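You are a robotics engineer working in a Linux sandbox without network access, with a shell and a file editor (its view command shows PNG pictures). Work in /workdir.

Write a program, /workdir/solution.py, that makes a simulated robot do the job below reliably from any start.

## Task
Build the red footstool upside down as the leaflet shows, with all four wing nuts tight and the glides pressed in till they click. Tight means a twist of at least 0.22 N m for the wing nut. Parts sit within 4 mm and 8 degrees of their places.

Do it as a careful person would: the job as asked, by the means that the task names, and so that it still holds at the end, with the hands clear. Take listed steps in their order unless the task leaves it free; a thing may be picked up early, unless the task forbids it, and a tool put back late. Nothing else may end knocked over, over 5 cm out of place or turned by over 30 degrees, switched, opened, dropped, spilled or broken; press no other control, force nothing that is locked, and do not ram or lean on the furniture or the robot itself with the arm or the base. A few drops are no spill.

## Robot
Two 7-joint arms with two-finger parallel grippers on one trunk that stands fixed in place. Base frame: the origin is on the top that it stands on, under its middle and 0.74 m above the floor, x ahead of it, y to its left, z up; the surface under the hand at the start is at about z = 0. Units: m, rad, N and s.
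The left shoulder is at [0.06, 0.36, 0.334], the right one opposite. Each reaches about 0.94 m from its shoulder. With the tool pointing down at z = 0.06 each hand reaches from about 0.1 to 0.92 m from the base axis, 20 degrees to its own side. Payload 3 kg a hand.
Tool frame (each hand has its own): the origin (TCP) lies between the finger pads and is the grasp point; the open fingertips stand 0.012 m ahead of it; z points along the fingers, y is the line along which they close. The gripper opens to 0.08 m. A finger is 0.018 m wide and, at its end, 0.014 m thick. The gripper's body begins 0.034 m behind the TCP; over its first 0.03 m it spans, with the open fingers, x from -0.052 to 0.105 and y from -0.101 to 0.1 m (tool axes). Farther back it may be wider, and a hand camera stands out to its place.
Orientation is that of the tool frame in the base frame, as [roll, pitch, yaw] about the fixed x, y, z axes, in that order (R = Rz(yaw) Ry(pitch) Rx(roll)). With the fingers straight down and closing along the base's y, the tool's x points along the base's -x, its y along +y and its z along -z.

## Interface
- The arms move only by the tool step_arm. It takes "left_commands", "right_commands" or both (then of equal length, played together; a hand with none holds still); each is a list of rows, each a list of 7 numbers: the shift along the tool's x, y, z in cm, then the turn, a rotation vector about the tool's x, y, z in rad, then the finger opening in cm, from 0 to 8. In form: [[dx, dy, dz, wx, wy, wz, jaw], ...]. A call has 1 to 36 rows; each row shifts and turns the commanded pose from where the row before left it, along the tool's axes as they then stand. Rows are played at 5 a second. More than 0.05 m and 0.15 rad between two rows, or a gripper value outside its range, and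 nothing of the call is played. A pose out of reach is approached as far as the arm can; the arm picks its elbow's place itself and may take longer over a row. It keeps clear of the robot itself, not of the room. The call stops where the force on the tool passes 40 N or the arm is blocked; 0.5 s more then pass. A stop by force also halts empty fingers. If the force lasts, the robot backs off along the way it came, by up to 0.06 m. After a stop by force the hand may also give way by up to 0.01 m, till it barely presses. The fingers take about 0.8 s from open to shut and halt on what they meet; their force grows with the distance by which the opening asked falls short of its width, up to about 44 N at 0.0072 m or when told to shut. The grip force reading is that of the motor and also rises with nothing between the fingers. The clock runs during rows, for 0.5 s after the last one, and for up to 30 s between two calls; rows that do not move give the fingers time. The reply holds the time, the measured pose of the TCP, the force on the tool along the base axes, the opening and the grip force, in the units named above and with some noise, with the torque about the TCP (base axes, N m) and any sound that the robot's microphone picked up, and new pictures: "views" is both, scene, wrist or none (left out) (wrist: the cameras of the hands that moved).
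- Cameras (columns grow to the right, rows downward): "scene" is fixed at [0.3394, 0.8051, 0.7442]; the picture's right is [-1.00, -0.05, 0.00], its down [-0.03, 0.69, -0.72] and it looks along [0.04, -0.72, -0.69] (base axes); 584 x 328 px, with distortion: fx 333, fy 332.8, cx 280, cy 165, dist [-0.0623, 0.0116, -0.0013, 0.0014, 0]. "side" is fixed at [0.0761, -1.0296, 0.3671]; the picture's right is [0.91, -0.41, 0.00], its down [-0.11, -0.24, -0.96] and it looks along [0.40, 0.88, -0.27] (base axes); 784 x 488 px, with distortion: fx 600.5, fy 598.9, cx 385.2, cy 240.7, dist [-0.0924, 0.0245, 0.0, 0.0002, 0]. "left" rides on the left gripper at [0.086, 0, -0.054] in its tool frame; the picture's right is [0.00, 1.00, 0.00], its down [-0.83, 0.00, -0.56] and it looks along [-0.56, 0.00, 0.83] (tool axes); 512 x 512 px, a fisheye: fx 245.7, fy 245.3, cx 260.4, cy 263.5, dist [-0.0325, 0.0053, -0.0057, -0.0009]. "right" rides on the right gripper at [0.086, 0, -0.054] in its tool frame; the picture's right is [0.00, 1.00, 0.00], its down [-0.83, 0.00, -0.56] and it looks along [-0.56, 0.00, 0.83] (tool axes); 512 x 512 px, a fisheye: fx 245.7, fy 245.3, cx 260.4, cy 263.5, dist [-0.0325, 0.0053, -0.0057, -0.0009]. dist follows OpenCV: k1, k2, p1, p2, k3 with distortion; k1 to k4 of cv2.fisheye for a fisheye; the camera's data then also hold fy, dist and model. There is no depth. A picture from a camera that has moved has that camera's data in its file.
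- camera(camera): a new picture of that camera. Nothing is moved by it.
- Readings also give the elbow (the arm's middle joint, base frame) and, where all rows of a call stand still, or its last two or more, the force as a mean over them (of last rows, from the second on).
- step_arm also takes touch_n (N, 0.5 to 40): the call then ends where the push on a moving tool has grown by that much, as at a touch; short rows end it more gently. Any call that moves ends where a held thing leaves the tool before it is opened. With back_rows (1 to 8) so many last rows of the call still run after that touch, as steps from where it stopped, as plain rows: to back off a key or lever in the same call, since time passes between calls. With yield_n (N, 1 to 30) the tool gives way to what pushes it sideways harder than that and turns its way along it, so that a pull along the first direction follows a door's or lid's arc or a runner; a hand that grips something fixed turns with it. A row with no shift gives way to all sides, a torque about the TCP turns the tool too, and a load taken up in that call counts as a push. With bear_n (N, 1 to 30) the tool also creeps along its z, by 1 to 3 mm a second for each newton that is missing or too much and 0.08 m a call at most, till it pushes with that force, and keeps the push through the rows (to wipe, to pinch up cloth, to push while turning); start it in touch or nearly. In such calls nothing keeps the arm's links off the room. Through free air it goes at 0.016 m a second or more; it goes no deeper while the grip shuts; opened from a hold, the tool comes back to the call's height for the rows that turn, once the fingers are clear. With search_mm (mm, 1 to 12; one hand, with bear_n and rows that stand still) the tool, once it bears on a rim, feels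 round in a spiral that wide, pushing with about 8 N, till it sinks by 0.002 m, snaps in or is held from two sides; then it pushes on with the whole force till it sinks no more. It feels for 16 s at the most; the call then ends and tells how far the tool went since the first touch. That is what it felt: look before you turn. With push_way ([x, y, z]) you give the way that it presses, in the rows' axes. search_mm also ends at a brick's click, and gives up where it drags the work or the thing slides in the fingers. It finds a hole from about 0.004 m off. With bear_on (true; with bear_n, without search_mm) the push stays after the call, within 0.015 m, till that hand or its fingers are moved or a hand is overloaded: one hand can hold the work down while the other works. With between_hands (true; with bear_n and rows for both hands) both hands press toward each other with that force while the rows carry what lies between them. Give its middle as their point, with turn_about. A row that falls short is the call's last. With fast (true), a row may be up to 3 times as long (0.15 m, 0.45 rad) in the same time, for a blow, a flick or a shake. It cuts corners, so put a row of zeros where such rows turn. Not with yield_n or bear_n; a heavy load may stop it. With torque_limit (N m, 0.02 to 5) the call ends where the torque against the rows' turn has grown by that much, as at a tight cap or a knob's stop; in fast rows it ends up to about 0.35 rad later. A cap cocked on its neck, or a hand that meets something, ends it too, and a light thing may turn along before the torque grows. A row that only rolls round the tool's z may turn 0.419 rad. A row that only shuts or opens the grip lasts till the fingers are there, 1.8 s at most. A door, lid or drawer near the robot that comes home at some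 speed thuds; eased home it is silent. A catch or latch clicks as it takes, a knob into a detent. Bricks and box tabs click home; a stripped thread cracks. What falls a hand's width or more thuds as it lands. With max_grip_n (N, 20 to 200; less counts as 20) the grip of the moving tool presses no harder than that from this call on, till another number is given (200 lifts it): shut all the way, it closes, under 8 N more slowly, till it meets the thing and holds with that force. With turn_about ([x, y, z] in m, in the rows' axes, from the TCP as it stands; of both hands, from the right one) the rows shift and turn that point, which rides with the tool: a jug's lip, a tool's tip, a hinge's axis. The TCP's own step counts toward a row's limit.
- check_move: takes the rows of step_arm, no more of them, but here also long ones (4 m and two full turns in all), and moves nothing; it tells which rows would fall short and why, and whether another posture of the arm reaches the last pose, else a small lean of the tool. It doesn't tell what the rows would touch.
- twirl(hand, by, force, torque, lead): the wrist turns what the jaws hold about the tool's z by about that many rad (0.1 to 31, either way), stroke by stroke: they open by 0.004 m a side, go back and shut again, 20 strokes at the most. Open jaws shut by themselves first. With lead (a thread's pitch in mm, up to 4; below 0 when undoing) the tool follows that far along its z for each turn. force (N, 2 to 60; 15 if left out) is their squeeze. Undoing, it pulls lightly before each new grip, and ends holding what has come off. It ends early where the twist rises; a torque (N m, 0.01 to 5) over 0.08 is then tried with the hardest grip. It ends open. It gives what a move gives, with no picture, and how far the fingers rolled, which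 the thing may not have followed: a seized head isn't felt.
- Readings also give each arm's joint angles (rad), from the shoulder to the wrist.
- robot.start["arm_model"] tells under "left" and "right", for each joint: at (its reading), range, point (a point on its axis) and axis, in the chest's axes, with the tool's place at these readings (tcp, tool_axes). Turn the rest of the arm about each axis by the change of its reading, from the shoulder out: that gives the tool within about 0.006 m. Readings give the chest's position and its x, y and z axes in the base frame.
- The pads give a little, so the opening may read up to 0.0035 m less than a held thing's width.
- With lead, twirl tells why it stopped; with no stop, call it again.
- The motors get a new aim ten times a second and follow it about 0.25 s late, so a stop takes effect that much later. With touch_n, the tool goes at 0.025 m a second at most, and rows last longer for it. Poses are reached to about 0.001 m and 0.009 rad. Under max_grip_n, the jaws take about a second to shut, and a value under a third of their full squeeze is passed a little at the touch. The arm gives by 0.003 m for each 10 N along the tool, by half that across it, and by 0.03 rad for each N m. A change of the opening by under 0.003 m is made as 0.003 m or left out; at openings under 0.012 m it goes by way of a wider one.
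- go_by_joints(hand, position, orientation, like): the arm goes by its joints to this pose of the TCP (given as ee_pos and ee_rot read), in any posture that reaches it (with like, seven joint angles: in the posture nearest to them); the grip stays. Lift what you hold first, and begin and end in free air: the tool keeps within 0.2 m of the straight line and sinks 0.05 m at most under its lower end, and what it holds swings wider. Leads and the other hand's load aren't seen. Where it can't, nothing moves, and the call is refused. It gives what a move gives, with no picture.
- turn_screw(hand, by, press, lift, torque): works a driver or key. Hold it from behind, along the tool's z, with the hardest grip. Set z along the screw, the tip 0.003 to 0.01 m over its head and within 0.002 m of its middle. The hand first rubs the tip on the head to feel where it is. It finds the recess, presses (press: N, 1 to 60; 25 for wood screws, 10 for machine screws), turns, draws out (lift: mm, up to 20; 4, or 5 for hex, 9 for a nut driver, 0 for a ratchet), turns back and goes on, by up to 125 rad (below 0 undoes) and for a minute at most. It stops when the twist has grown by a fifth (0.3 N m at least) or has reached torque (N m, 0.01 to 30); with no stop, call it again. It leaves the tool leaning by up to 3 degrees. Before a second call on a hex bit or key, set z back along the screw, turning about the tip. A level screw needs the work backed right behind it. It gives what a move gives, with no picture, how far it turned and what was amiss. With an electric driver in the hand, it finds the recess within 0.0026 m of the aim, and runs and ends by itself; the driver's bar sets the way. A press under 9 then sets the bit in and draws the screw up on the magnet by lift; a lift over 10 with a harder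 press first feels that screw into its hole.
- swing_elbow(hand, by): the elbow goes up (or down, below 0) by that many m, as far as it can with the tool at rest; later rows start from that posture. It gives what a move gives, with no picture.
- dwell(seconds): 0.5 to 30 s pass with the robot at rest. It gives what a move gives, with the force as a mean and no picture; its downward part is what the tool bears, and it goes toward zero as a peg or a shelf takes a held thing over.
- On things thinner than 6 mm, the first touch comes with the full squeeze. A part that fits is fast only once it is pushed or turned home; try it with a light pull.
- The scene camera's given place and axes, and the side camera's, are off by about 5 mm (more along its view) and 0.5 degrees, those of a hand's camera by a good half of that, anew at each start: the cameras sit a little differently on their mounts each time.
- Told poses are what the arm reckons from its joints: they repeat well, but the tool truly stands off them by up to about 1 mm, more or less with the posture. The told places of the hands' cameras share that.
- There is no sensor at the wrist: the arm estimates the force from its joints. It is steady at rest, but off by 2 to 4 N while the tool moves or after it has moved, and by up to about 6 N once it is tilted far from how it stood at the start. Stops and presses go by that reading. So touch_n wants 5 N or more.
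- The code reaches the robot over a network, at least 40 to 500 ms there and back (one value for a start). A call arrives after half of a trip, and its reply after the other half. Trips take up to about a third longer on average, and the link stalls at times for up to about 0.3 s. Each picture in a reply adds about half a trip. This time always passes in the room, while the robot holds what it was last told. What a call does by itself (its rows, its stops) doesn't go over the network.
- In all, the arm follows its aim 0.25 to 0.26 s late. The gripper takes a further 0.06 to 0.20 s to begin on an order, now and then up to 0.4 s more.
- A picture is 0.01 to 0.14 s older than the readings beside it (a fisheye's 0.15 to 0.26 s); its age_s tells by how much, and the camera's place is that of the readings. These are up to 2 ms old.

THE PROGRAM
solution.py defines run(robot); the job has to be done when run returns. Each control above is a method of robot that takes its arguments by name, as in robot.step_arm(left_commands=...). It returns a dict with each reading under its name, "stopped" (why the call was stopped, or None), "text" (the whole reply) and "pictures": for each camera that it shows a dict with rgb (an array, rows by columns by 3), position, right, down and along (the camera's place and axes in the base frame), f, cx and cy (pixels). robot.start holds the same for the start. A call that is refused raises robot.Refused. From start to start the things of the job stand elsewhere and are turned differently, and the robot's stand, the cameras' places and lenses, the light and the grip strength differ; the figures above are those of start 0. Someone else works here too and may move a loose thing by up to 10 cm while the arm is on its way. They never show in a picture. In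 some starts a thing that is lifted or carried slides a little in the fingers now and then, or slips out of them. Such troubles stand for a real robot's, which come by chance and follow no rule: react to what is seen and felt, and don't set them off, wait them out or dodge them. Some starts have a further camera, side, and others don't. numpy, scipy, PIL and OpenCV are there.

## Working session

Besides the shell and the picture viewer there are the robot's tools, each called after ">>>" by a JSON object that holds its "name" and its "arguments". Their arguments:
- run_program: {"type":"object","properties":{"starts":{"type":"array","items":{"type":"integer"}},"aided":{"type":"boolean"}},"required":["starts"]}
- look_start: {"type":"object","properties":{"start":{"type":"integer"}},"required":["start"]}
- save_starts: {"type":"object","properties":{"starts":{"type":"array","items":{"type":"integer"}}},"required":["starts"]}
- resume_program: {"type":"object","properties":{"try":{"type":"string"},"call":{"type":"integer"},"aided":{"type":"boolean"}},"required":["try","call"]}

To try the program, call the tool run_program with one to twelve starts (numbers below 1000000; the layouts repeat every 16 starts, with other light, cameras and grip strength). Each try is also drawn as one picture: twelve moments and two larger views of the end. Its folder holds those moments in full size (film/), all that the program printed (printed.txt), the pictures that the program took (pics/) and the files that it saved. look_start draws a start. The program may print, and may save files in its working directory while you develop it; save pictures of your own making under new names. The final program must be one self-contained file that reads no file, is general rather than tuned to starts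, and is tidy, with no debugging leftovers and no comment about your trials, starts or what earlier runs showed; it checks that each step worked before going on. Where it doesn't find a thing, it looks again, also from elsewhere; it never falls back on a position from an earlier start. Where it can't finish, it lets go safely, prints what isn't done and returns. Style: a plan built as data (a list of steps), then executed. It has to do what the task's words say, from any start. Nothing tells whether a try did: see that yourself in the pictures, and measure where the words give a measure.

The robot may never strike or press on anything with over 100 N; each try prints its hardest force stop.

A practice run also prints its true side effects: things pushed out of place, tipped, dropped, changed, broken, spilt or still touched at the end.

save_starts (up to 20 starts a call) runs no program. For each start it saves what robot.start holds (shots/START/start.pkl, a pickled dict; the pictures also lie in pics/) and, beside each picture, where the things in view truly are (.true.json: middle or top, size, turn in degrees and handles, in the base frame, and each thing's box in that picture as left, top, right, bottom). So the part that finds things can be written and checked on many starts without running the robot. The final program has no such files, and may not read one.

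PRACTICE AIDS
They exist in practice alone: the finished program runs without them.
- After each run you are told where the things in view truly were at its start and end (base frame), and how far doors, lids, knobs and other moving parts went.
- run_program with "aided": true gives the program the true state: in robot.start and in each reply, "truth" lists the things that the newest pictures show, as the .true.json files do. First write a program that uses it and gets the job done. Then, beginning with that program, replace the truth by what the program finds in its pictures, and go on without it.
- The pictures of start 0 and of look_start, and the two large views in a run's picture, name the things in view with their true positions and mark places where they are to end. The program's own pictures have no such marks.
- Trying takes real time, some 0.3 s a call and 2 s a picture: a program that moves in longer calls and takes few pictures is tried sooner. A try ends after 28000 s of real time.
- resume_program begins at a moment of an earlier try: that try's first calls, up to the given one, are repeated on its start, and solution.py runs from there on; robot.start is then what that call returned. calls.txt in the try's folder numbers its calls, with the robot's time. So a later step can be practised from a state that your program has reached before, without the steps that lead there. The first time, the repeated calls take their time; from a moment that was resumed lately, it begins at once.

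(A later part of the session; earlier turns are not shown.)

```bash
cd /workdir && cat src/30_room.py src/40_view.py
```

```text
# ---------------------------------------------------------------- clearances and paths

BASE_BALLS = np.array([(-0.08, 0, 0.03, 0.09), *((0, 0, z, 0.075) for z in (0.03, 0.07, 0.11, 0.15)), (0, 0, 0.21, 0.06)])
HAND_BALLS = np.array([(0, -0.07, -0.07, 0.05), (0, 0, -0.07, 0.055), (0, 0.07, -0.07, 0.05), (0.085, 0, -0.065, 0.03),
                       (0, -0.04, -0.01, 0.028), (0, 0.04, -0.01, 0.028)])
FAR = 0.04                              # clearances are told up to here
HAND_MARGIN, LINK_MARGIN = 0.027, 0.02  # the robot keeps that far from itself
WALL = 0.86


class Room:
    """What one arm has to keep clear of, while the other stands still."""

    def __init__(self, arm, other, bodies):
        self.chain, self.barred = arm.chain, arm.barred
        clouds = [apply(b.T, b.shape.cloud) for b in bodies]
        self.bodies, self.clouds = bodies, clouds
        self.lows, self.highs = np.array([c.min(0) for c in clouds]), np.array([c.max(0) for c in clouds])
        self.tree = cKDTree(np.concatenate(clouds), balanced_tree=False)
        frames = other.chain.frames(other.q)
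        bases = [BASE_BALLS[:, :3] + a.chain.shoulder * (1, 1, 0) for a in (arm, other)]
        self.balls = np.concatenate(bases + [other.chain.balls(frames), apply(frames[7], HAND_BALLS[:, :3])])
        self.radii = np.concatenate([BASE_BALLS[:, 3], BASE_BALLS[:, 3], BALL_RADIUS, HAND_BALLS[:, 3]])

    def around_tool(self, T, solids, but=(), table=0.0):
        """The clearance of solids that ride on the tool from all things but some, and from the table, eased by table."""
        corners = apply(T, solids.corners)
        low, high = corners.min(0), corners.max(0)
        least = min(FAR, low[2] + table, WALL - high[0])
        near = np.flatnonzero(((self.lows < high + FAR) & (self.highs > low - FAR)).all(1))
        near = [self.clouds[k] for k in near if self.bodies[k] not in but]
        return min(least, solids.nearest(apply(inv(T), np.concatenate(near)))) if near else least

    def around_arm(self, postures, hand, load=None):
        """The clearance of the links from things, and of the links, the hand and its load from the robot itself."""
        frames = self.chain.frames(postures)
        balls, tools = self.chain.balls(frames), inv(frames[:, 7])
        moving, near_end, far_end = BALL_LINK > 1, BALL_LINK < 2, BALL_LINK > 3
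        things = self.tree.query(balls[:, moving], distance_upper_bound=0.07 + FAR)[0]
        things = np.minimum(things, np.minimum(balls[:, moving, 2], WALL - balls[:, moving, 0])) - BALL_RADIUS[moving]
        fixed = np.concatenate([np.broadcast_to(self.balls, (len(balls),) + self.balls.shape), balls[:, near_end]], 1)
        radii = np.concatenate([self.radii, BALL_RADIUS[near_end]])
        far = norm(balls[:, far_end, None] - fixed[:, None]) - BALL_RADIUS[far_end, None] - radii
        elbow = norm(balls[:, moving & ~far_end, None] - self.balls) - BALL_RADIUS[moving & ~far_end, None] - self.radii
        least = np.minimum(things.min(1), np.minimum(far.min((1, 2)), elbow.min((1, 2))) - LINK_MARGIN).clip(max=FAR)
        local = apply(tools, fixed)
        rows, columns = np.nonzero(norm(local) < 0.32)
        for solids, margin in [(hand, HAND_MARGIN)] + [(load, 0.0)] * bool(load):
            np.minimum.at(least, rows, solids.distance(local[rows, columns]) - radii[columns] - margin)
        return least

    def shaft(self, T, high, solids, but=()):
        """What the tightness of the tool's way straight down by high to T costs; at T itself it may all but touch."""
        least = FAR * (self.around_tool(T, solids, but, 0.008) > 0.0003)
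        for height in np.linspace(0.006, high, int(high / 0.02) + 2):
            if least > 0.002:
                least = min(least, self.around_tool(raised(T, height), solids, but, 0.008))
        return 1.5 * max(0, 1 - least / 0.012) ** 2 if least > 0.002 else np.inf

    def posture(self, T, high, hand, near):
        """The cost of the best posture from which the tool goes straight down by high to T, and that posture."""
        postures = self.chain.postures(T, 48)
        postures = postures[self.chain.slack(postures) > 0.06]
        if not len(postures):
            return np.inf, None
        costs = 0.6 * (1 - self.chain.slack(postures) / 0.5).clip(0) ** 2 + 0.1 * np.abs(postures[:, 2]) + 0.03 * norm(postures - near)
        costs += sum(2 * np.exp(-(norm(postures - q) / 0.8) ** 2) for q in self.barred)
        order = np.argsort(costs)
        order = np.concatenate([order[:12:2], order[12::max(1, len(order) // 10)]])
        way, miss = self.chain.follow(postures[order], [raised(T, h) for h in np.linspace(0, high, 5)])
        good = (miss < 0.001) & (self.chain.slack(way).min(1) > 0.05) & (np.abs(np.diff(way, axis=1)).max((1, 2)) < 0.2 + high)
        if not good.any():
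            return np.inf, None
        way, costs = way[good], costs[order][good]
        room = self.around_arm(way[:, ::2].reshape(-1, 7), hand).reshape(-1, 3).min(1)
        costs += 1.5 * (1 - room / 0.03).clip(0) ** 2 + 0.6 * (1 - self.chain.slack(way).min(1) / 0.3).clip(0) ** 2
        costs[room < 0.002] = np.inf
        return costs.min(), way[costs.argmin(), -1]


class Passage:
    """The search for a way by the joints from one posture to another; its margins grow from what the ends allow."""
    MARGINS, GROWTH = np.array([0.015, 0.03]), np.array([0.06, 0.12])  # of the arm and of the tool

    def __init__(self, room, start, goal, hand, load, rng):
        self.room, self.chain, self.hand, self.load, self.rng = room, room.chain, hand, load, rng
        self.ends, self.solids = np.array([start, goal]), hand + load if load else hand
        self.barred = [q for q in room.barred if norm(self.ends - q).min() > 0.3]
        tools = self.chain.frames(self.ends)[:, 7]
        self.corners = apply(tools, self.solids.corners)
        self.margins = np.column_stack([room.around_arm(self.ends, hand, load), [room.around_tool(T, self.solids) for T in tools]])

    def free_share(self, a, b):
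        """The share of the way from posture a to b that is free."""
        frames = self.chain.frames(np.linspace(a, b, 9))
        marks = np.concatenate([apply(frames[:, 7], self.solids.corners), frames[:, :7, :3, 3]], 1)
        shares = np.linspace(0, 1, int(norm(np.diff(marks, axis=0)).sum(0).max() / 0.015) + 3)
        for first in range(1, len(shares), 16):
            postures = a + shares[first:first + 16, None] * (b - a)
            tools = self.chain.frames(postures)[:, 7]
            moved = norm(apply(tools, self.solids.corners)[:, None] - self.corners).max(-1)
            needs = np.minimum((self.margins - 0.002 + moved[..., None] * self.GROWTH).min(1), self.MARGINS)
            arm_room = self.room.around_arm(postures, self.hand, self.load)
            for k, (q, T, need) in enumerate(zip(postures, tools, needs)):
                if arm_room[k] < need[0] or self.room.around_tool(T, self.solids) < need[1] \
                        or any(norm(q - barred) < 0.25 for barred in self.barred):
                    return shares[first + k - 1]
        return 1.0

    def aims(self, trees):
        """Postures to head for: above the two ends and in the open, then at random, by turns near a tree and afar."""
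        out = []
        for q, other in (self.ends, self.ends[::-1]):
            T = self.chain.frames(q)[7]
            out_front = (self.chain.shoulder * (1, 0.5, 0) + 0.45 * X - T[:3, 3]) * (1, 1, 0)
            for height, share in itertools.product((0.08, 0.17, 0.28), (0, 0.5)):
                way = [pose((Z * height + out_front * share) * s) @ T for s in np.linspace(0.2, 1, 5)]
                out.append(self.chain.follow(q, way)[0][-1])
            out += [np.append(aim[:6], other[6]) for aim in out[-4:]]
        yield from sorted(out + [(a + b) / 2 for a, b in zip(out[:6], out[10:16])], key=lambda q: norm(self.ends - q).sum())
        for _ in range(300):
            small = min(trees, key=len)
            yield small[self.rng.integers(len(small))][-1] + self.rng.normal(size=7) * 0.25
            yield self.ends[0] + self.rng.uniform(-0.3, 1.3) * (self.ends[1] - self.ends[0]) + self.rng.normal(size=7) * 0.7

    def grow(self, tree, aim):
        """Extends a tree, a list of paths from its root, towards a posture; gives the new path and whether it got there."""
        path = min(tree, key=lambda p: norm(p[-1] - aim))
        share = self.free_share(path[-1], aim)
        step = (aim - path[-1]) * (1 if share == 1 else 0.8 * share)
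        if share == 1 or norm(step) > 0.05:
            tree += [path + [path[-1] + step * s] for s in (0.5, 1)]
            return tree[-1], share == 1
        return None, False

    def shortened(self, path):
        """The path without needless corners, the other way round."""
        path = [a + s * (b - a) for a, b in zip(path, path[1:]) for s in (0, 1 / 3, 2 / 3)] + path[-1:]
        kept = [len(path) - 1]
        while kept[-1]:
            kept.append(next((k for k in range(kept[-1] - 1) if self.free_share(path[kept[-1]], path[k]) == 1), kept[-1] - 1))
        return [path[k] for k in kept]

    def in_stages(self, a, b):
        """The postures after a that lead to b in moves whose arcs are flat enough for the robot."""
        places = self.chain.frames(np.linspace(a, b, 15))[:, 7, :3, 3]
        if norm(places - np.linspace(places[0], places[-1], 15)).max() < 0.16 and places[:, 2].min() > places[[0, -1], 2].min() - 0.035:
            return [b]
        return self.in_stages(a, (a + b) / 2) + self.in_stages((a + b) / 2, b)

    def search(self):
        """The postures to go through, or None."""
        trees = [[[q]] for q in self.ends]
        if self.free_share(*self.ends) == 1:
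            return self.in_stages(*self.ends)
        for aim, side in ((aim, side) for aim in self.aims(trees) for side in (0, 1)):
            one = self.grow(trees[side], aim.clip(self.chain.low + 0.06, self.chain.high - 0.06))[0]
            other, joined = self.grow(trees[1 - side], one[-1]) if one else (None, False)
            if joined:
                path = self.shortened(self.shortened((one + other[-2::-1])[::1 - 2 * side]))
                return [q for a, b in zip(path, path[1:]) for q in self.in_stages(a, b)]
        return None


# ---------------------------------------------------------------- pictures

TONES = np.array([(1 / 3, 1 / 3, 1 / 3), (1, 0, -1), (1, -1, 0)], np.float32)  # brightness, warmth, redness
RIM = 250  # px; the fisheye's picture ends here


def ramp(value, low, high):
    return ((value - low) / (high - low)).clip(0, 1)


def likeness(colour, tones):
    """How far tones, with the table's brightness as 1, look like a colour."""
    light, warm, red = np.moveaxis(tones, -1, 0)
    warm, red = warm / (light + 0.1), red / (light + 0.1)
    if colour == 'wood':
        return ramp(warm, 0.12, 0.26) * ramp(red - 0.7 * warm, 0.04, -0.02)
    if colour == 'brass':
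        return ramp(warm, 0.15, 0.35) * ramp(red - 0.41 * warm, 0.04, 0.0)
    if colour == 'red':
        return ramp(red, 0.15, 0.35) * ramp(red - 0.7 * warm, -0.02, 0.03)
    if colour == 'white':
        return ramp(light, 1.0, 1.3) * ramp(np.abs(warm), 0.3, 0.18)
    if colour == 'pale':
        return ramp(np.abs(warm), 0.4, 0.25)
    return ramp(np.abs(warm) + np.abs(red), 0.16, 0.08) * ramp(light, 0.3, 0.5)  # grey


@dataclass
class Lens:
    """How a hand's camera truly sits, against where it is told to be, and its colour cast."""
    shift: np.ndarray = field(default_factory=lambda: np.zeros(6))
    gains: np.ndarray = field(default_factory=lambda: np.ones(3, np.float32))


class View:
    """One picture of a hand's camera, with what of the robot stands in the way."""

    def __init__(self, picture, lens, tool, opening, balls):
        self.rgb, self.lens, self.tool, self.balls = picture['rgb'], lens, tool, balls
        self.told = pose(picture['position'])
        left, _, right = np.linalg.svd(np.array([picture['right'], picture['down'], picture['along']]).T)
        self.told[:3, :3] = left @ right
        self.focus, self.centre = np.array([picture['f'], picture['fy']]), np.array([picture['cx'], picture['cy']])
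        self.bend = np.append(picture['dist'][::-1], 1)
        self.hand = Solids(p for p in hand_solids(opening).pieces if p[0][0, 3] < 0.03).moved(tool)
        self.shift = np.zeros(6)
        self.develop()

    def develop(self):
        tones = (self.rgb * self.lens.gains) @ TONES.T
        light, warm, _ = tones[40:330:4, 60:450:4].reshape(-1, 3).T
        grey = np.abs(warm) < 0.12 * light
        self.tones = tones / max(60, np.percentile(light[grey], 70) if grey.any() else 0)

    @property
    def T(self):
        shift = self.lens.shift + self.shift
        return self.told @ pose(shift[:3], shift[3:])

    def project(self, points):
        c = apply(inv(self.T), points)
        off = np.maximum(norm(c[..., :2]), 1e-9)
        angle = np.arctan2(off, c[..., 2]).clip(max=1.3)
        return self.centre + self.focus * c[..., :2] * (angle * np.polyval(self.bend, angle ** 2) / off)[..., None]

    def rays(self, pixels):
        flat = (pixels - self.centre) / self.focus
        angle = off = np.maximum(norm(flat), 1e-9)
        for _ in range(6):
            angle = (off / np.polyval(self.bend, angle ** 2)).clip(max=1.3)
        return np.concatenate([flat * (np.sin(angle) / off)[..., None], np.cos(angle)[..., None]], -1) @ self.T[:3, :3].T

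    def read(self, pixels, image=None):
        image, flat = self.tones if image is None else image, np.float32(pixels).reshape(-1, 2)
        rows = np.resize(flat, (len(flat) // 1024 + 1, 1024, 2))
        values = cv2.remap(image, rows, None, cv2.INTER_LINEAR, borderMode=cv2.BORDER_REPLICATE)
        return values.reshape(-1, *image.shape[2:])[:len(flat)].reshape(pixels.shape[:-1] + image.shape[2:])

    def depths(self, bodies):
        """How far the view reaches before it meets the robot or these bodies, for each square of 4 pixels."""
        eye, size = self.T[:3, 3], self.rgb.shape[0] // 4
        way = self.rays(np.mgrid[:size, :size][::-1].reshape(2, -1).T * 4 + 1.5)
        to = self.balls[:, :3] - eye
        along = way @ to.T
        hit = (norm(to) ** 2 - along ** 2 < self.balls[:, 3] ** 2) & (along > -self.balls[:, 3])
        depth = np.where(hit, along - self.balls[:, 3], 9).min(1)
        depth[self.hand.hides(eye + 0.25 * way, eye, 0.001)] = 0
        for body in bodies:
            cloud = apply(body.T, body.shape.cloud)
            column, row = (self.project(cloud) // 4).astype(int).clip(0, size - 1).T
            np.minimum.at(depth, row * size + column, norm(cloud - eye))
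        depth[norm(np.mgrid[:size, :size].reshape(2, -1).T * 4 + 2 - 2.0 * size) > RIM] = 0
        return cv2.erode(np.float32(depth).reshape(size, size), np.ones((3, 3), np.uint8))

    def shows(self, points, bodies=(), grow=0.0):
        """Which points are in the picture, and hidden neither by the robot nor by these bodies."""
        seen, eye = norm(self.project(points) - np.array(self.rgb.shape[1::-1]) / 2) < RIM, self.T[:3, 3]
        if not seen.any():
            return seen
        way, depth = unit(points - eye), norm(points - eye)

        def meet(spheres):
            to = spheres[:, :3] - eye
            along = way @ to.T
            return (norm(to) ** 2 - along ** 2 < spheres[:, 3] ** 2) & (along > -spheres[:, 3]), along - depth[:, None]

        hit, beyond = meet(self.balls)
        seen &= ~(hit & (beyond < 0)).any(1)
        seen[seen] = ~self.hand.hides(points[seen], eye, 0.001)
        spheres = np.array([(*b.middle, b.shape.radius + grow) for b in bodies]).reshape(-1, 4)
        hit, beyond = meet(spheres)
        hit &= beyond < spheres[:, 3]
        for k in np.flatnonzero(hit[seen].any(0)):
            test, into = seen & hit[:, k], inv(bodies[k].T)
            seen[test] = ~bodies[k].shape.solids.hides(apply(into, points[test]), apply(into, eye), grow)
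        return seen


# ---------------------------------------------------------------- fitting models to the edges in pictures

class Trace:
    """The edges that a body should show in a view, and how strong the picture's edges are across each."""
    STEP = 0.5

    def __init__(self, body, view, others, reach):
        self.body, self.view, shape, eye = body, view, body.shape, apply(inv(body.T), view.T[:3, 3])
        point, way, out, rim, colour = shape.lines(eye)
        across = unit(np.cross(way, eye - point))
        across *= np.where((across * out).sum(1) < 0, -1, 1)[:, None]
        keep = (norm(np.cross(way, unit(eye - point))) > 0.3) & ~shape.solids.hides(point + across * 3e-4 * rim[:, None], eye, -4e-4)
        keep[keep] = view.shows(apply(body.T, point[keep]), [b for b in others if b is not body], 5e-4)
        self.local, self.rim, colour = point[keep], rim[keep], colour[keep]
        self.points, way, across = apply(body.T, self.local), way[keep] @ body.T[:3, :3].T, across[keep] @ body.T[:3, :3].T
        self.pixels, ahead, aside = view.project(self.points + np.stack([0 * way, way, across]) * 1e-4)
        along = unit(ahead - self.pixels)
        self.normals = along[:, ::-1] * (1, -1)
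        scale = ((aside - self.pixels) * self.normals).sum(1) / 1e-4
        self.normals *= np.sign(scale)[:, None]
        self.pull = across * np.abs(scale)[:, None]  # px across the edge for each metre that the point moves
        self.offsets = np.arange(-reach, reach + 0.1, self.STEP)
        wide = np.arange(-reach - 2, reach + 2.1, self.STEP)
        tones = view.read(self.pixels[:, None, None] + wide[:, None, None] * self.normals[:, None, None]
                          + np.array([-1, 0, 1])[:, None] * along[:, None, None]).mean(2)
        self.inside, self.outside = tones[:, :-8], tones[:, 8:]
        level = tones[:, :, 0].mean(1, keepdims=True) + 0.25
        self.strength = norm(tones[:, 5:-3] - tones[:, 3:-5]) / level
        for name in set(colour) - {'any'}:
            inside, outside = self.inside[colour == name], self.outside[colour == name]
            if name == 'dark':
                proper = ramp((outside[..., 0] + 0.05) / (inside[..., 0] + 0.05), 1.0, 1.15)
            else:
                inside, outside = (likeness(shape.colour if name == 'own' else name, t) for t in (inside, outside))
                proper = inside * (1 - 0.6 * outside * (name != 'pale'))
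            self.strength[colour == name] *= 0.15 + 0.85 * proper
        self.firm = np.where(colour == 'any', 0.5, 1.0)

    def __len__(self):
        return len(self.points)

    def by_body(self):
        """How the edges move across themselves as the body shifts and turns about its middle, in base axes."""
        return np.hstack([self.pull, np.cross(self.points - self.body.middle, self.pull)])

    def by_camera(self):
        T = self.view.T
        return -np.hstack([self.pull @ T[:3, :3], np.cross(self.points - T[:3, 3], self.pull) @ T[:3, :3]])

    def peaks(self, width):
        """The likeliest edge near each sample: how far off it is, and how clear from 0 to 1."""
        s, rows = self.strength, np.arange(len(self))
        crest = (s[:, 1:-1] >= s[:, :-2]) & (s[:, 1:-1] > s[:, 2:])
        k = (crest * s[:, 1:-1] * np.exp(-0.5 * (self.offsets[1:-1] / width) ** 2)).argmax(1)
        a, b, c = (s[rows, k + i] for i in range(3))
        found = self.offsets[k + 1] + self.STEP * (0.5 * (a - c) / np.minimum(a - 2 * b + c, -1e-6)).clip(-1, 1)
        return found, crest[rows, k] * ramp(b, 0.03, 0.2)


def nudge(body, step):
    middle = body.middle
    body.T = pose(middle + step[:3], step[3:]) @ pose(-middle) @ body.T


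def strayed(body, home):
    """The step that has led from the pose home to the body's."""
    return np.concatenate([body.middle - apply(home, body.shape.middle), rotvec(body.T @ inv(home))])


def leeway(shift, turn, axes=np.eye(3)):
    """Six steps (columns) by which a pose may be off: mm and degrees, along and about these axes."""
    return np.kron(np.eye(2), axes[:3, :3]) * np.concatenate([np.ones(3) * shift * MM, np.ones(3) * turn * DEG])


def seek(body, views, others, free):
    """Moves the body to where its edges match best within about twice its leeway."""
    traces = [t for t in (Trace(body, v, others, 0) for v in views) if len(t)]
    if not traces:
        return
    reach = int(np.clip(2.2 * np.percentile(np.concatenate([norm(t.by_body() @ free) for t in traces]), 90), 3, 40))
    traces = [Trace(body, t.view, others, reach) for t in traces]
    moves = np.concatenate([t.by_body() @ free for t in traces]) / Trace.STEP
    strength = np.tanh(np.concatenate([t.strength for t in traces]) / 0.25)
    pick = np.random.default_rng(0).permutation(len(moves))[:300]
    moves, strength, rng = np.float32(moves[pick]), strength[pick], np.random.default_rng(1)
    trials, starts = np.vstack([np.zeros(6), rng.normal(size=(1500, 6))]), np.arange(len(pick)) * strength.shape[1]
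    for spread in (0.4, 0.2, 0.1, 0.05, 0):
        blurred = ndimage.gaussian_filter1d(strength, max(1.0, spread * reach * 0.6), axis=1)
        blurred[:, [0, -1]] = blurred.mean()
        index = (np.float32(trials) @ moves.T + reach / Trace.STEP + 0.5).clip(0, strength.shape[1] - 1).astype(np.int32)
        worth = blurred.ravel()[index + starts].mean(1) * (1 - 0.006 * (trials ** 2).sum(1))
        best = trials[np.argsort(-worth)[:25]]
        trials = np.vstack([best, np.repeat(best, 24, 0) + rng.normal(size=(600, 6)) * spread])
    nudge(body, free @ best[0])


def equations(trace, width):
    """Offsets of the picture's edges from the model's, and the weights that they deserve."""
    found, clear = trace.peaks(width)
    return found, clear * trace.firm / (1 + (found / (0.4 * width)) ** 2) ** 2


def fit(body, views, others, free, coarse=True):
    """Fits the body's pose to the views within its leeway; its score becomes the share of its outline that is seen."""
    home = body.T
    if coarse:
        seek(body, views, others, free)
    for width in (2.5, 1.8, 1.3, 1.3):
        traces = [t for t in (Trace(body, v, others, 4) for v in views) if len(t)]
        if not traces:
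            body.score = 0.0
            return body
        views, J = [t.view for t in traces], np.concatenate([t.by_body() for t in traces]) @ free
        found, weight = np.hstack([equations(t, width) for t in traces])
        nudge(body, free @ np.linalg.solve(J.T * weight @ J + np.eye(6), J.T * weight @ found
                                           - np.linalg.solve(free, strayed(body, home))))
    found, clear = np.hstack([t.peaks(1.3) for t in traces])
    worth = np.concatenate([t.firm ** 2 for t in traces])[:, None] \
        * (unit(np.concatenate([t.pull for t in traces])) @ body.T[:3, :3]) ** 2
    met, due = np.sqrt(clear) * ramp(np.abs(found), 1.5, 0.7) @ worth, worth.sum(0)
    overall = met.sum() / (due.sum() + 3)
    body.score = float(overall + ((met + 2 * overall) / (due + 2)).min()) / 2
    return body


def calibrate(bodies, views, others, widths=(4, 3, 2.5, 2, 1.5, 1.3, 1.3)):
    """Fits bodies that rest on the table and the places of the cameras together."""
    lenses, homes = list({id(v.lens): v.lens for v in views}.values()), [b.T for b in bodies]
    owners = bodies + lenses + views
    column = {id(owner): 6 * k + np.arange(6) for k, owner in enumerate(owners)}
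    spread = np.concatenate([np.diag(leeway((5, 5, 0.1), (0.05, 0.05, 5)))] * len(bodies)
                            + [np.diag(leeway(4, 0.3))] * len(lenses) + [np.diag(leeway(0.1, 0.02))] * len(views))
    for width in widths:
        state = np.concatenate([strayed(b, home) for b, home in zip(bodies, homes)] + [o.shift for o in lenses + views])
        H, g = np.diag(spread ** -2), -state / spread ** 2
        for body, view in itertools.product(bodies, views):
            trace = Trace(body, view, others, int(2 * width) + 1)
            if len(trace):
                found, weight = equations(trace, width)
                J = np.hstack([trace.by_body(), trace.by_camera(), trace.by_camera()])
                k = np.concatenate([column[id(owner)] for owner in (body, view.lens, view)])
                H[np.ix_(k, k)] += J.T * weight @ J
                g[k] += J.T * weight @ found
        steps = np.linalg.solve(H, g).reshape(-1, 6)
        for body, step in zip(bodies, steps):
            nudge(body, step)
        for owner, step in zip(lenses + views, steps[len(bodies):]):
            owner.shift = owner.shift + step


def balance(views):
    """Takes the colour cast out of one camera's views: the table is grey."""
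    table = np.stack(np.meshgrid(np.arange(0.08, 0.56, 0.02), np.arange(-0.44, 0.45, 0.02), [0]), -1).reshape(-1, 3)
    colours = np.concatenate([v.read(v.project(table[v.shows(table)]), v.rgb) for v in views]) + 1.0
    casts = np.log(colours / colours.mean(1, keepdims=True))
    usual = norm(casts - np.median(casts, 0)) < 0.08
    views[0].lens.gains = np.float32(np.exp(-np.median(casts[usual], 0)))
    for view in views:
        view.develop()
```

```bash
cd /workdir && cat src/45_find.py src/50_arm.py
```

```text
# ---------------------------------------------------------------- finding things

class Hull:
    """For each cell of a region, how well it has a colour in all the views that show it."""

    def __init__(self, views, colour, known, region, pitch=0.003, strict=1.2):
        self.low, self.pitch = np.array(region[0]), pitch
        blocks = np.ceil((np.array(region[1]) - self.low) / pitch / 4).astype(int)
        masks, depths = [self.verdicts(v, colour, pitch) for v in views], [v.depths(known) for v in views]

        def poll(cells, judge, leave):
            votes = np.zeros((len(cells), 2))
            for view, mask, depth in zip(views, masks, depths):
                alive = np.flatnonzero(votes[:, 1] < leave)
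                points = self.low + cells[alive] * pitch
                pixels, far = view.project(points), norm(points - view.T[:3, 3])
                column, row = (pixels // 4).astype(int).clip(0, len(depth) - 1).T
                votes[alive] += (far < depth[row, column] + 0.008)[:, None] * judge(view, mask, pixels, far)
            return votes[:, 0] * (votes[:, 1] < leave), votes[:, 1]

        def nearby(view, mask, pixels, far):
            away = cv2.distanceTransform(np.uint8(mask[..., 1] > 0.5), cv2.DIST_L2, 3)
            near = view.read(pixels, away) * far < 3.2 * pitch * view.focus[0]
            return np.stack([near, ~near], 1)

        cells = np.indices(blocks).reshape(3, -1).T * 4
        cells = cells[poll(cells + 1.5, nearby, 1.5)[0] >= min(2, len(views))]
        cells = (cells[:, None] + np.indices((4, 4, 4)).reshape(3, -1).T).reshape(-1, 3)
        hits, misses = poll(cells, lambda view, mask, pixels, far: view.read(pixels, mask), 2.5 / strict)
        value = np.exp(-strict * misses) * ramp(hits, 0.6 if len(views) > 1 else 0, min(1.8, len(views)))
        self.grid = np.zeros(blocks * 4 + 2, np.uint8)
        self.grid[tuple(cells.T + 1)] = value * 255
        self.points = self.low + cells[value > 0.3] * pitch
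        for body in known:
            self.clear(body)

    @staticmethod
    def verdicts(view, colour, pitch):
        """How far each pixel speaks for the colour and how far against it; glare speaks for nothing."""
        like, light = likeness(colour, view.tones), view.tones[..., 0]
        if colour == 'white' and pitch < 0.005:
            like *= ramp(light * 100 / cv2.medianBlur(np.uint8((light * 100).clip(1, 255)), 61), 1.08, 1.2)
        glare = ramp(light, 1.25, 1.4) * (colour in ('wood', 'brass'))
        return np.float32(np.stack([like, (1 - like) * (1 - glare)], -1))

    def cells(self, points):
        cells = ((points - self.low) / self.pitch + 1.5).astype(np.int32)
        return tuple(cells[..., k].clip(0, self.grid.shape[k] - 1) for k in range(3))

    def clear(self, body, margin=0.003):
        near = np.flatnonzero(norm(self.points - body.middle) < body.shape.radius + margin)
        near = near[body.shape.solids.distance(apply(inv(body.T), self.points[near])) < margin]
        self.grid[self.cells(self.points[near])] = 0
        self.points = np.delete(self.points, near, 0)

    def match(self, turns, places, points):
        return self.grid[self.cells(np.einsum('nij,mj->nmi', turns, points, optimize=True) + places[:, None])].mean(1) / 255

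    def propose(self, shape, probes, rests, rng, count=40000):
        """Poses at which the shape fills the hull best, one for each place; rests None allows any turn and height."""
        inside, outside = (p - shape.middle for p in probes)
        if rests is None:
            points, turns = self.points, Rotation.random(count, rng).as_matrix()
        else:
            points, rest = self.points, np.array(rests)[rng.integers(len(rests), size=count)]
            turns = (spin(rng.uniform(0, 2 * np.pi, count)) @ rest)[:, :3, :3]
            heights = rest[:, 2, :3] @ shape.middle + rest[:, 2, 3]
            levels = np.unique((heights + turns[:, 2] @ inside[0]).round(3))
            points = points[np.abs(points[:, 2:] - levels).min(1) < 1.5 * self.pitch]
        if not len(points):
            return []
        places = points[rng.integers(len(points), size=count)] - turns @ inside[0]
        loose = np.ones(6) if rests is None else np.array([1, 1, 0, 0, 0, 1])
        if rests is not None:
            places[:, 2] = heights
        keep = np.argsort(0.5 * self.match(turns, places, outside[:8]) - self.match(turns, places, inside[:12]))[:2500]
        turns, places = turns[keep], places[keep]
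        for spread in (0.006, 0.004, 0.003, 0.002, 0.001, 0):
            worth = self.match(turns, places, inside) - 0.7 * self.match(turns, places, outside)
            order, best = np.argsort(-worth), []
            while len(order) and len(best) < 10:
                near = norm(places[order] - places[order[0]]) < 0.02
                best.append(order[near][:4 if spread else 1])
                order = order[~near]
            best = np.concatenate(best)
            steps = rng.normal(size=(len(best), 30, 6)) * loose * spread * (np.arange(30) > 0)[:, None]
            turns, places, worth = turns[best], places[best], worth[best]
            if spread:
                turns = Rotation.from_rotvec(steps[..., 3:].reshape(-1, 3) / shape.radius).as_matrix() @ np.repeat(turns, 30, 0)
                places = (places[:, None] + steps[..., :3]).reshape(-1, 3)
        return [pose(place, rotvec(turn)) @ pose(-shape.middle) for turn, place in zip(turns[worth > 0.25], places[worth > 0.25])]


def spread_out(points, count):
    """So many of the points, the first near their middle and each next as far from the others as can be."""
    chosen, far = [], -norm(points - points.mean(0))
    for k in range(count):
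        chosen.append(points[far.argmax()])
        far = np.minimum(far if k else np.inf, norm(points - chosen[-1]))
    return np.array(chosen)


def probes_of(shape):
    """Points that have the shape's colour, and points next to them that have not."""
    if shape is TOP:
        return [spread_out(np.array([e.point for e in outline(rectangle(x, y), FELT)]), 50) for x, y in ((283, 213), (255, 184))]
    if shape is LEAFLET:
        rims = [np.array([e.point for e in outline(rectangle(240 + d, 420 + d, 120), 0) if e.point[0] < 0.2]) for d in (-16, 30)]
        return [spread_out(apply(turned(Y, -60 * DEG), rim), 50) for rim in rims]
    if shape is GLIDE:
        return [np.concatenate([ring(count) * r + Z * z for count, r, z in rings]) * MM
                for rings in (((1, 0, 16), (6, 9, 19), (6, 9, 12), (5, 5, 20), (5, 6, 12)), ((12, 17, 16), (6, 9, 30), (6, 9, 2)))]
    inside, outside = shape.cloud - shape.normals * 0.0017, shape.cloud + shape.normals * 0.006
    return spread_out(inside[shape.solids.distance(inside) < -0.001], 50), spread_out(outside[shape.solids.distance(outside) > 0.005], 80)


def resting(shape, axis, angle):
    T = turned(axis, angle * DEG)
    return raised(T, -apply(T, shape.cloud)[:, 2].min())


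UPRIGHT, ROUND = np.eye(4), range(0, 360, 30)
RESTS = {shape: [UPRIGHT] + [resting(shape, X, angle) for angle in angles] for shape, angles in (
    (LONG_RAIL, (90, -90, 180)), (NOTCHED_RAIL, (90, -90, 180)), (LONG_CLEAT, (90, -90)), (SHORT_CLEAT, (90, -90)), (NUT, (85, -85)))}
RESTS[GLIDE] = [UPRIGHT] + [resting(GLIDE, Y, angle) for angle in (50, 90, 180)]
STOCK = {TOP: 1, LEAFLET: 1, PLATE: 1, LEG: 4, LONG_RAIL: 2, BAR: 1, LONG_CLEAT: 1, SHORT_CLEAT: 1, NOTCHED_RAIL: 2, NUT: 4, GLIDE: 4}
PROBES = {shape: probes_of(shape) for shape in STOCK}
ON_TABLE, ANYHOW = leeway((3, 3, 0.1), (0.05, 0.05, 3)), leeway(3, 4)


def on_table(body):
    """Whether the body lies on the table in one of its usual resting poses."""
    level = twins(body)[0][2]
    return any(np.abs((level - rest[2]) * (1, 1, 1, 10)).max() < 0.012 for rest in RESTS.get(body.shape, [UPRIGHT]))


def twins(body):
    """The poses that show the body just as it is."""
    if body.shape is GLIDE:
        level = body.T @ turned(Z, np.arctan2(-body.T[2, 1], -body.T[2, 0]))
        return [level @ turned(Z, a * DEG) for a in ROUND]
    if body.shape in (LONG_CLEAT, SHORT_CLEAT):
        return sorted([body.T, body.T @ at(z=CLEAT_TOP) @ turned(X, np.pi)], key=lambda T: -T[2, 2])
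    return [body.T]


def overlap(a, b):
    """The share of one body's surface that lies well inside the other."""
    if norm(a.middle - b.middle) > a.shape.radius + b.shape.radius:
        return 0.0
    return max((q.shape.solids.distance(apply(inv(q.T) @ p.T, (p.shape.cloud - 0.002 * p.shape.normals)[::5])) < 0).mean()
               for p, q in ((a, b), (b, a)))


def slot_shades(leg, views, others):
    """For each side of a leg's block, how much darker its middle is than its flanks, and how well that is seen."""
    shades, weights = np.zeros((2, 4))
    points = np.array([(BLOCK / 2 + 0.7, y, z) for y in (0, -12, 12) for z in np.linspace(SLOT_FOOT + 8, BLOCK_TOP - 5, 8)]) * MM
    for k, view in itertools.product(range(4), views):
        T = leg.T @ turned(Z, k * np.pi / 2)
        spots = apply(T, points)
        facing = unit(view.T[:3, 3] - spots[4]) @ T[:3, 0]
        if facing > 0.15:
            seen = view.shows(spots, [b for b in others if b is not leg] + [leg], -3e-4).reshape(3, -1).all(0)
            light = np.log(view.read(view.project(spots))[:, 0] + 0.05).reshape(3, -1)[:, seen]
            weight = facing * 0.3 / norm(view.T[:3, 3] - spots[4]) / 8
            shades[k] += weight * (light[1:].min(0) - light[0]).clip(-0.2, 0.5).sum()
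            weights[k] += weight * seen.sum()
    return shades / np.maximum(weights, 1e-6), weights


def turn_to_slots(leg, views, others, bias=0.0):
    """Turns a leg's model so that its slots lie where the dark stripes are, with a bias to stay; tells how sure that is."""
    shades, weights = slot_shades(leg, views, others)
    evidence = (shades - 0.1).clip(-0.1, 0.1) / 0.1 * weights
    pairs = evidence + np.roll(evidence, -1) + (bias, 0, 0, 0)
    leg.T = leg.T @ turned(Z, pairs.argmax() * np.pi / 2)
    return np.diff(np.sort(pairs))[-1]


def settle(body, views, others, free):
    """Fits a newly found body, also turned over in the ways that leave its bulk the same."""
    fit(body, views, others, free)
    if body.shape is LEG:
        turn_to_slots(body, views, others)
        return fit(body, views, others, free, coarse=False)
    if body.shape in (LONG_RAIL, NOTCHED_RAIL) and free is ANYHOW:
        twin = Body(body.shape, body.T @ at(z=RAIL_TOP) @ turned(X, np.pi))
        return max(body, fit(twin, views, others, free, coarse=False), key=lambda b: b.score)
    return body


def table_ends(views):
    """The y at which the grey table ends on the right and on the left."""
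    ys = np.arange(-0.9, 0.9, 0.01)
    spots = np.stack(np.meshgrid(np.arange(0.05, 0.6, 0.02), ys, [0]), -1).reshape(-1, 3)
    grey, shown = np.zeros((2, len(ys)))
    for view in views:
        seen = view.shows(spots)
        grey += (seen * likeness('grey', view.read(view.project(spots)))).reshape(len(ys), -1).sum(1)
        shown += seen.reshape(len(ys), -1).sum(1)
    beyond = ndimage.median_filter(grey / (shown + 1), 5) < 0.25
    return max(ys[beyond & (ys < -0.4)], default=-0.9), min(ys[beyond & (ys > 0.4)], default=0.9)


def discover(shapes, views, bodies, fixed, region, rng, least):
    """Looks in the views for those things of these shapes that the bodies lack and adds them; gives the doubtful rest."""
    def lacking(shape):
        return STOCK[shape] - sum(b.shape is shape for b in bodies)

    def candidates(shape, rests):
        poses = hull.propose(shape, PROBES[shape], rests, rng)
        poses = [T for T in poses if all(np.greater(gap(T, R), (0.005, 0.15)).any() for R in tried)][:lacking(shape) + 1]
        tried.extend(poses)
        return [settle(Body(shape, T), views, bodies + fixed, ANYHOW if rests is None else ON_TABLE) for T in poses]

    doubtful = []
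    for colour in dict.fromkeys(shape.colour for shape in shapes):
        kinds = [shape for shape in shapes if shape.colour == colour and lacking(shape)]
        large = TOP in kinds or LEAFLET in kinds
        hull = kinds and Hull(views, colour, bodies + fixed, region, *((0.005, 0.4) if large else ()))
        for upright, shape in itertools.product((True,) if large else (True, False), kinds):
            tried = []
            for _ in range(STOCK[shape] + 1):
                modes = [[UPRIGHT]] if upright else [[rest] for rest in RESTS.get(shape, [UPRIGHT])] + [None]
                found = [body for rests in modes * (lacking(shape) > 0) for body in candidates(shape, rests)]
                for body in sorted(found, key=lambda b: -b.score - 0.06 * on_table(b)):
                    if lacking(shape) and all(overlap(body, b) < 0.15 for b in bodies):
                        if body.score > least + 0.15 * (upright and not large):
                            bodies.append(body)
                            hull.clear(body)
                        else:
                            doubtful.append(body)
    return [b for b in doubtful if lacking(b.shape) and all(overlap(b, other) < 0.15 for other in bodies)]


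# ---------------------------------------------------------------- moving an arm

SPARE, LET_GO = 0.016, 0.008  # how much wider than a part the fingers are when they take it and when they leave it


class Trouble(Exception):
    """Something did not go as planned; the message tells what."""


class Arm:
    """One arm: its readings, what it holds, and its basic moves."""

    def __init__(self, robot, hand):
        self.robot, self.hand, self.chain, self.lens = robot, hand, Chain(robot.start, hand), Lens()
        self.opening, self.held, self.in_hand = 0.08, None, np.eye(4)
        self.barred = []     # postures that it could not get to
        self.clicks = 0      # how many it has heard
        self.note(robot.start)
        self.aim = self.T    # the commanded pose
        self.ceiling = 0.0   # the height from which the tool last came straight down

    def note(self, reply):
        self.q, self.T = np.array(reply[self.hand + '_joint angles']), pose(reply[self.hand + '_ee_pos'])
        self.T[:3, :3] = Rotation.from_euler('xyz', reply[self.hand + '_ee_rot']).as_matrix()
        self.width, self.torque = reply[self.hand + '_gripper_width'], np.array(reply[self.hand + '_ft_torque'])
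        self.clicks += bool(re.search('heard.*(snap|click)', reply.get('text', '')))
        if self.held:
            self.held.T = self.T @ self.in_hand
        return reply

    @property
    def gripper(self):
        return hand_solids(max(self.width, self.opening))

    @property
    def load(self):
        return self.held and self.held.shape.solids.moved(self.in_hand)

    @property
    def solids(self):
        return self.gripper + self.load if self.held else self.gripper

    @property
    def empty(self):
        return self.width < 0.0015

    def check_hold(self):
        if self.held and self.empty:
            raise Trouble(f'the {self.held.shape.name} slipped out of the fingers')

    def play(self, poses, **options):
        """Takes the tool through these poses, a row or more for each; the last reply tells what stopped it."""
        poses = [between(A, B, share) for A, B in zip([self.aim] + poses, poses)
                 for share in np.linspace(0, 1, int(max(np.divide(gap(A, B), (0.045, 0.14)))) + 2)[1:]]
        for k in range(0, len(poses), 36):
            line = [self.aim] + poses[k:k + 36]
            rows = [[*(step[:3, 3] * 100).tolist(), *rotvec(step).tolist(), self.opening * 100]
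                    for step in inv(np.array(line[:-1])) @ line[1:]]
            wanted = {'views': options.get('views', 'none') if k + 36 >= len(poses) else 'none'}
            reply = self.note(self.robot.step_arm(**{self.hand + '_commands': rows, **options, **wanted}))
            self.aim = line[-1]
            if reply['stopped']:
                self.aim = min((between(A, B, s) for A, B in zip(line, line[1:]) for s in np.linspace(0, 1, 11)),
                               key=lambda T: np.dot(gap(T, self.T), (1, 0.05)))
                break
        if np.greater(gap(self.aim, self.T), (0.003, 0.03)).any():
            self.aim = self.T
        self.check_hold()
        return reply

    def move(self, goal, speed=0.1, **options):
        """Takes the tool straight to the goal, easing in and out unless it feels its way."""
        far, angle = gap(self.aim, goal)
        count = int(np.ceil(max(far / speed * 5, angle / 0.085, 1)))
        shares = np.arange(1, count + 1) / count
        shares = shares if 'touch_n' in options else (shares + shares ** 2 * (3 - 2 * shares)) / 2
        return self.play([between(self.aim, goal, s) for s in shares], **options)

    def reach(self, goal, speed=0.1, **options):
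        """A move through free air, which has to arrive."""
        reply = self.move(goal, speed, **options)
        if not reply['stopped'] and np.greater(gap(self.T, goal), (0.0012, 0.01)).any():
            self.aim = self.T
            reply = self.move(goal, speed, **options)
        if reply['stopped'] or np.greater(gap(self.T, goal), (0.004, 0.03)).any():
            raise Trouble(f"the {self.hand} hand {'met something' if reply['stopped'] else 'fell short'}")

    def feel(self, goal):
        """A move close to things, which has to arrive without a touch."""
        self.reach(goal, 0.025, touch_n=10)

    def rise(self):
        if self.ceiling > self.aim[2, 3] + 0.002:
            self.reach(raised(self.aim, self.ceiling - self.aim[2, 3]), 0.08)

    def fingers(self, opening):
        if opening != self.opening:
            self.opening = min(float(opening), 0.08)
            self.play([self.aim])

    def let_go(self):
        self.held = None
        self.fingers(self.width + LET_GO + 0.001)

    def swing(self, q):
        """Goes by the joints to a posture; tells whether the arm is there."""
        way = np.linspace(self.q, q, int(np.abs(q - self.q).max() / 0.05) + 2)
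        *poses, T = self.chain.frames(way[1:])[:, 7]
        try:
            reply = self.note(self.robot.go_by_joints(hand=self.hand, position=T[:3, 3].tolist(), like=q.tolist(),
                                                      orientation=Rotation.from_matrix(T[:3, :3]).as_euler('xyz').tolist()))
        except self.robot.Refused:
            followed, miss = self.chain.follow(self.q, poses + [T])
            if miss > 0.001 or self.chain.apart(followed, way[1:]) > 0.015:
                self.barred.append(way[len(way) // 2])
                return False
            reply = self.play(poses + [T])
        arrived = not reply['stopped'] and gap(self.T, T)[0] < 0.01
        self.aim, self.ceiling = T if arrived else self.T, self.T[2, 3]
        self.check_hold()
        if not arrived:
            self.barred.append(q)
            raise Trouble(f'the {self.hand} arm was stopped on its way')
        return self.chain.apart(self.q, q) < 0.03
```

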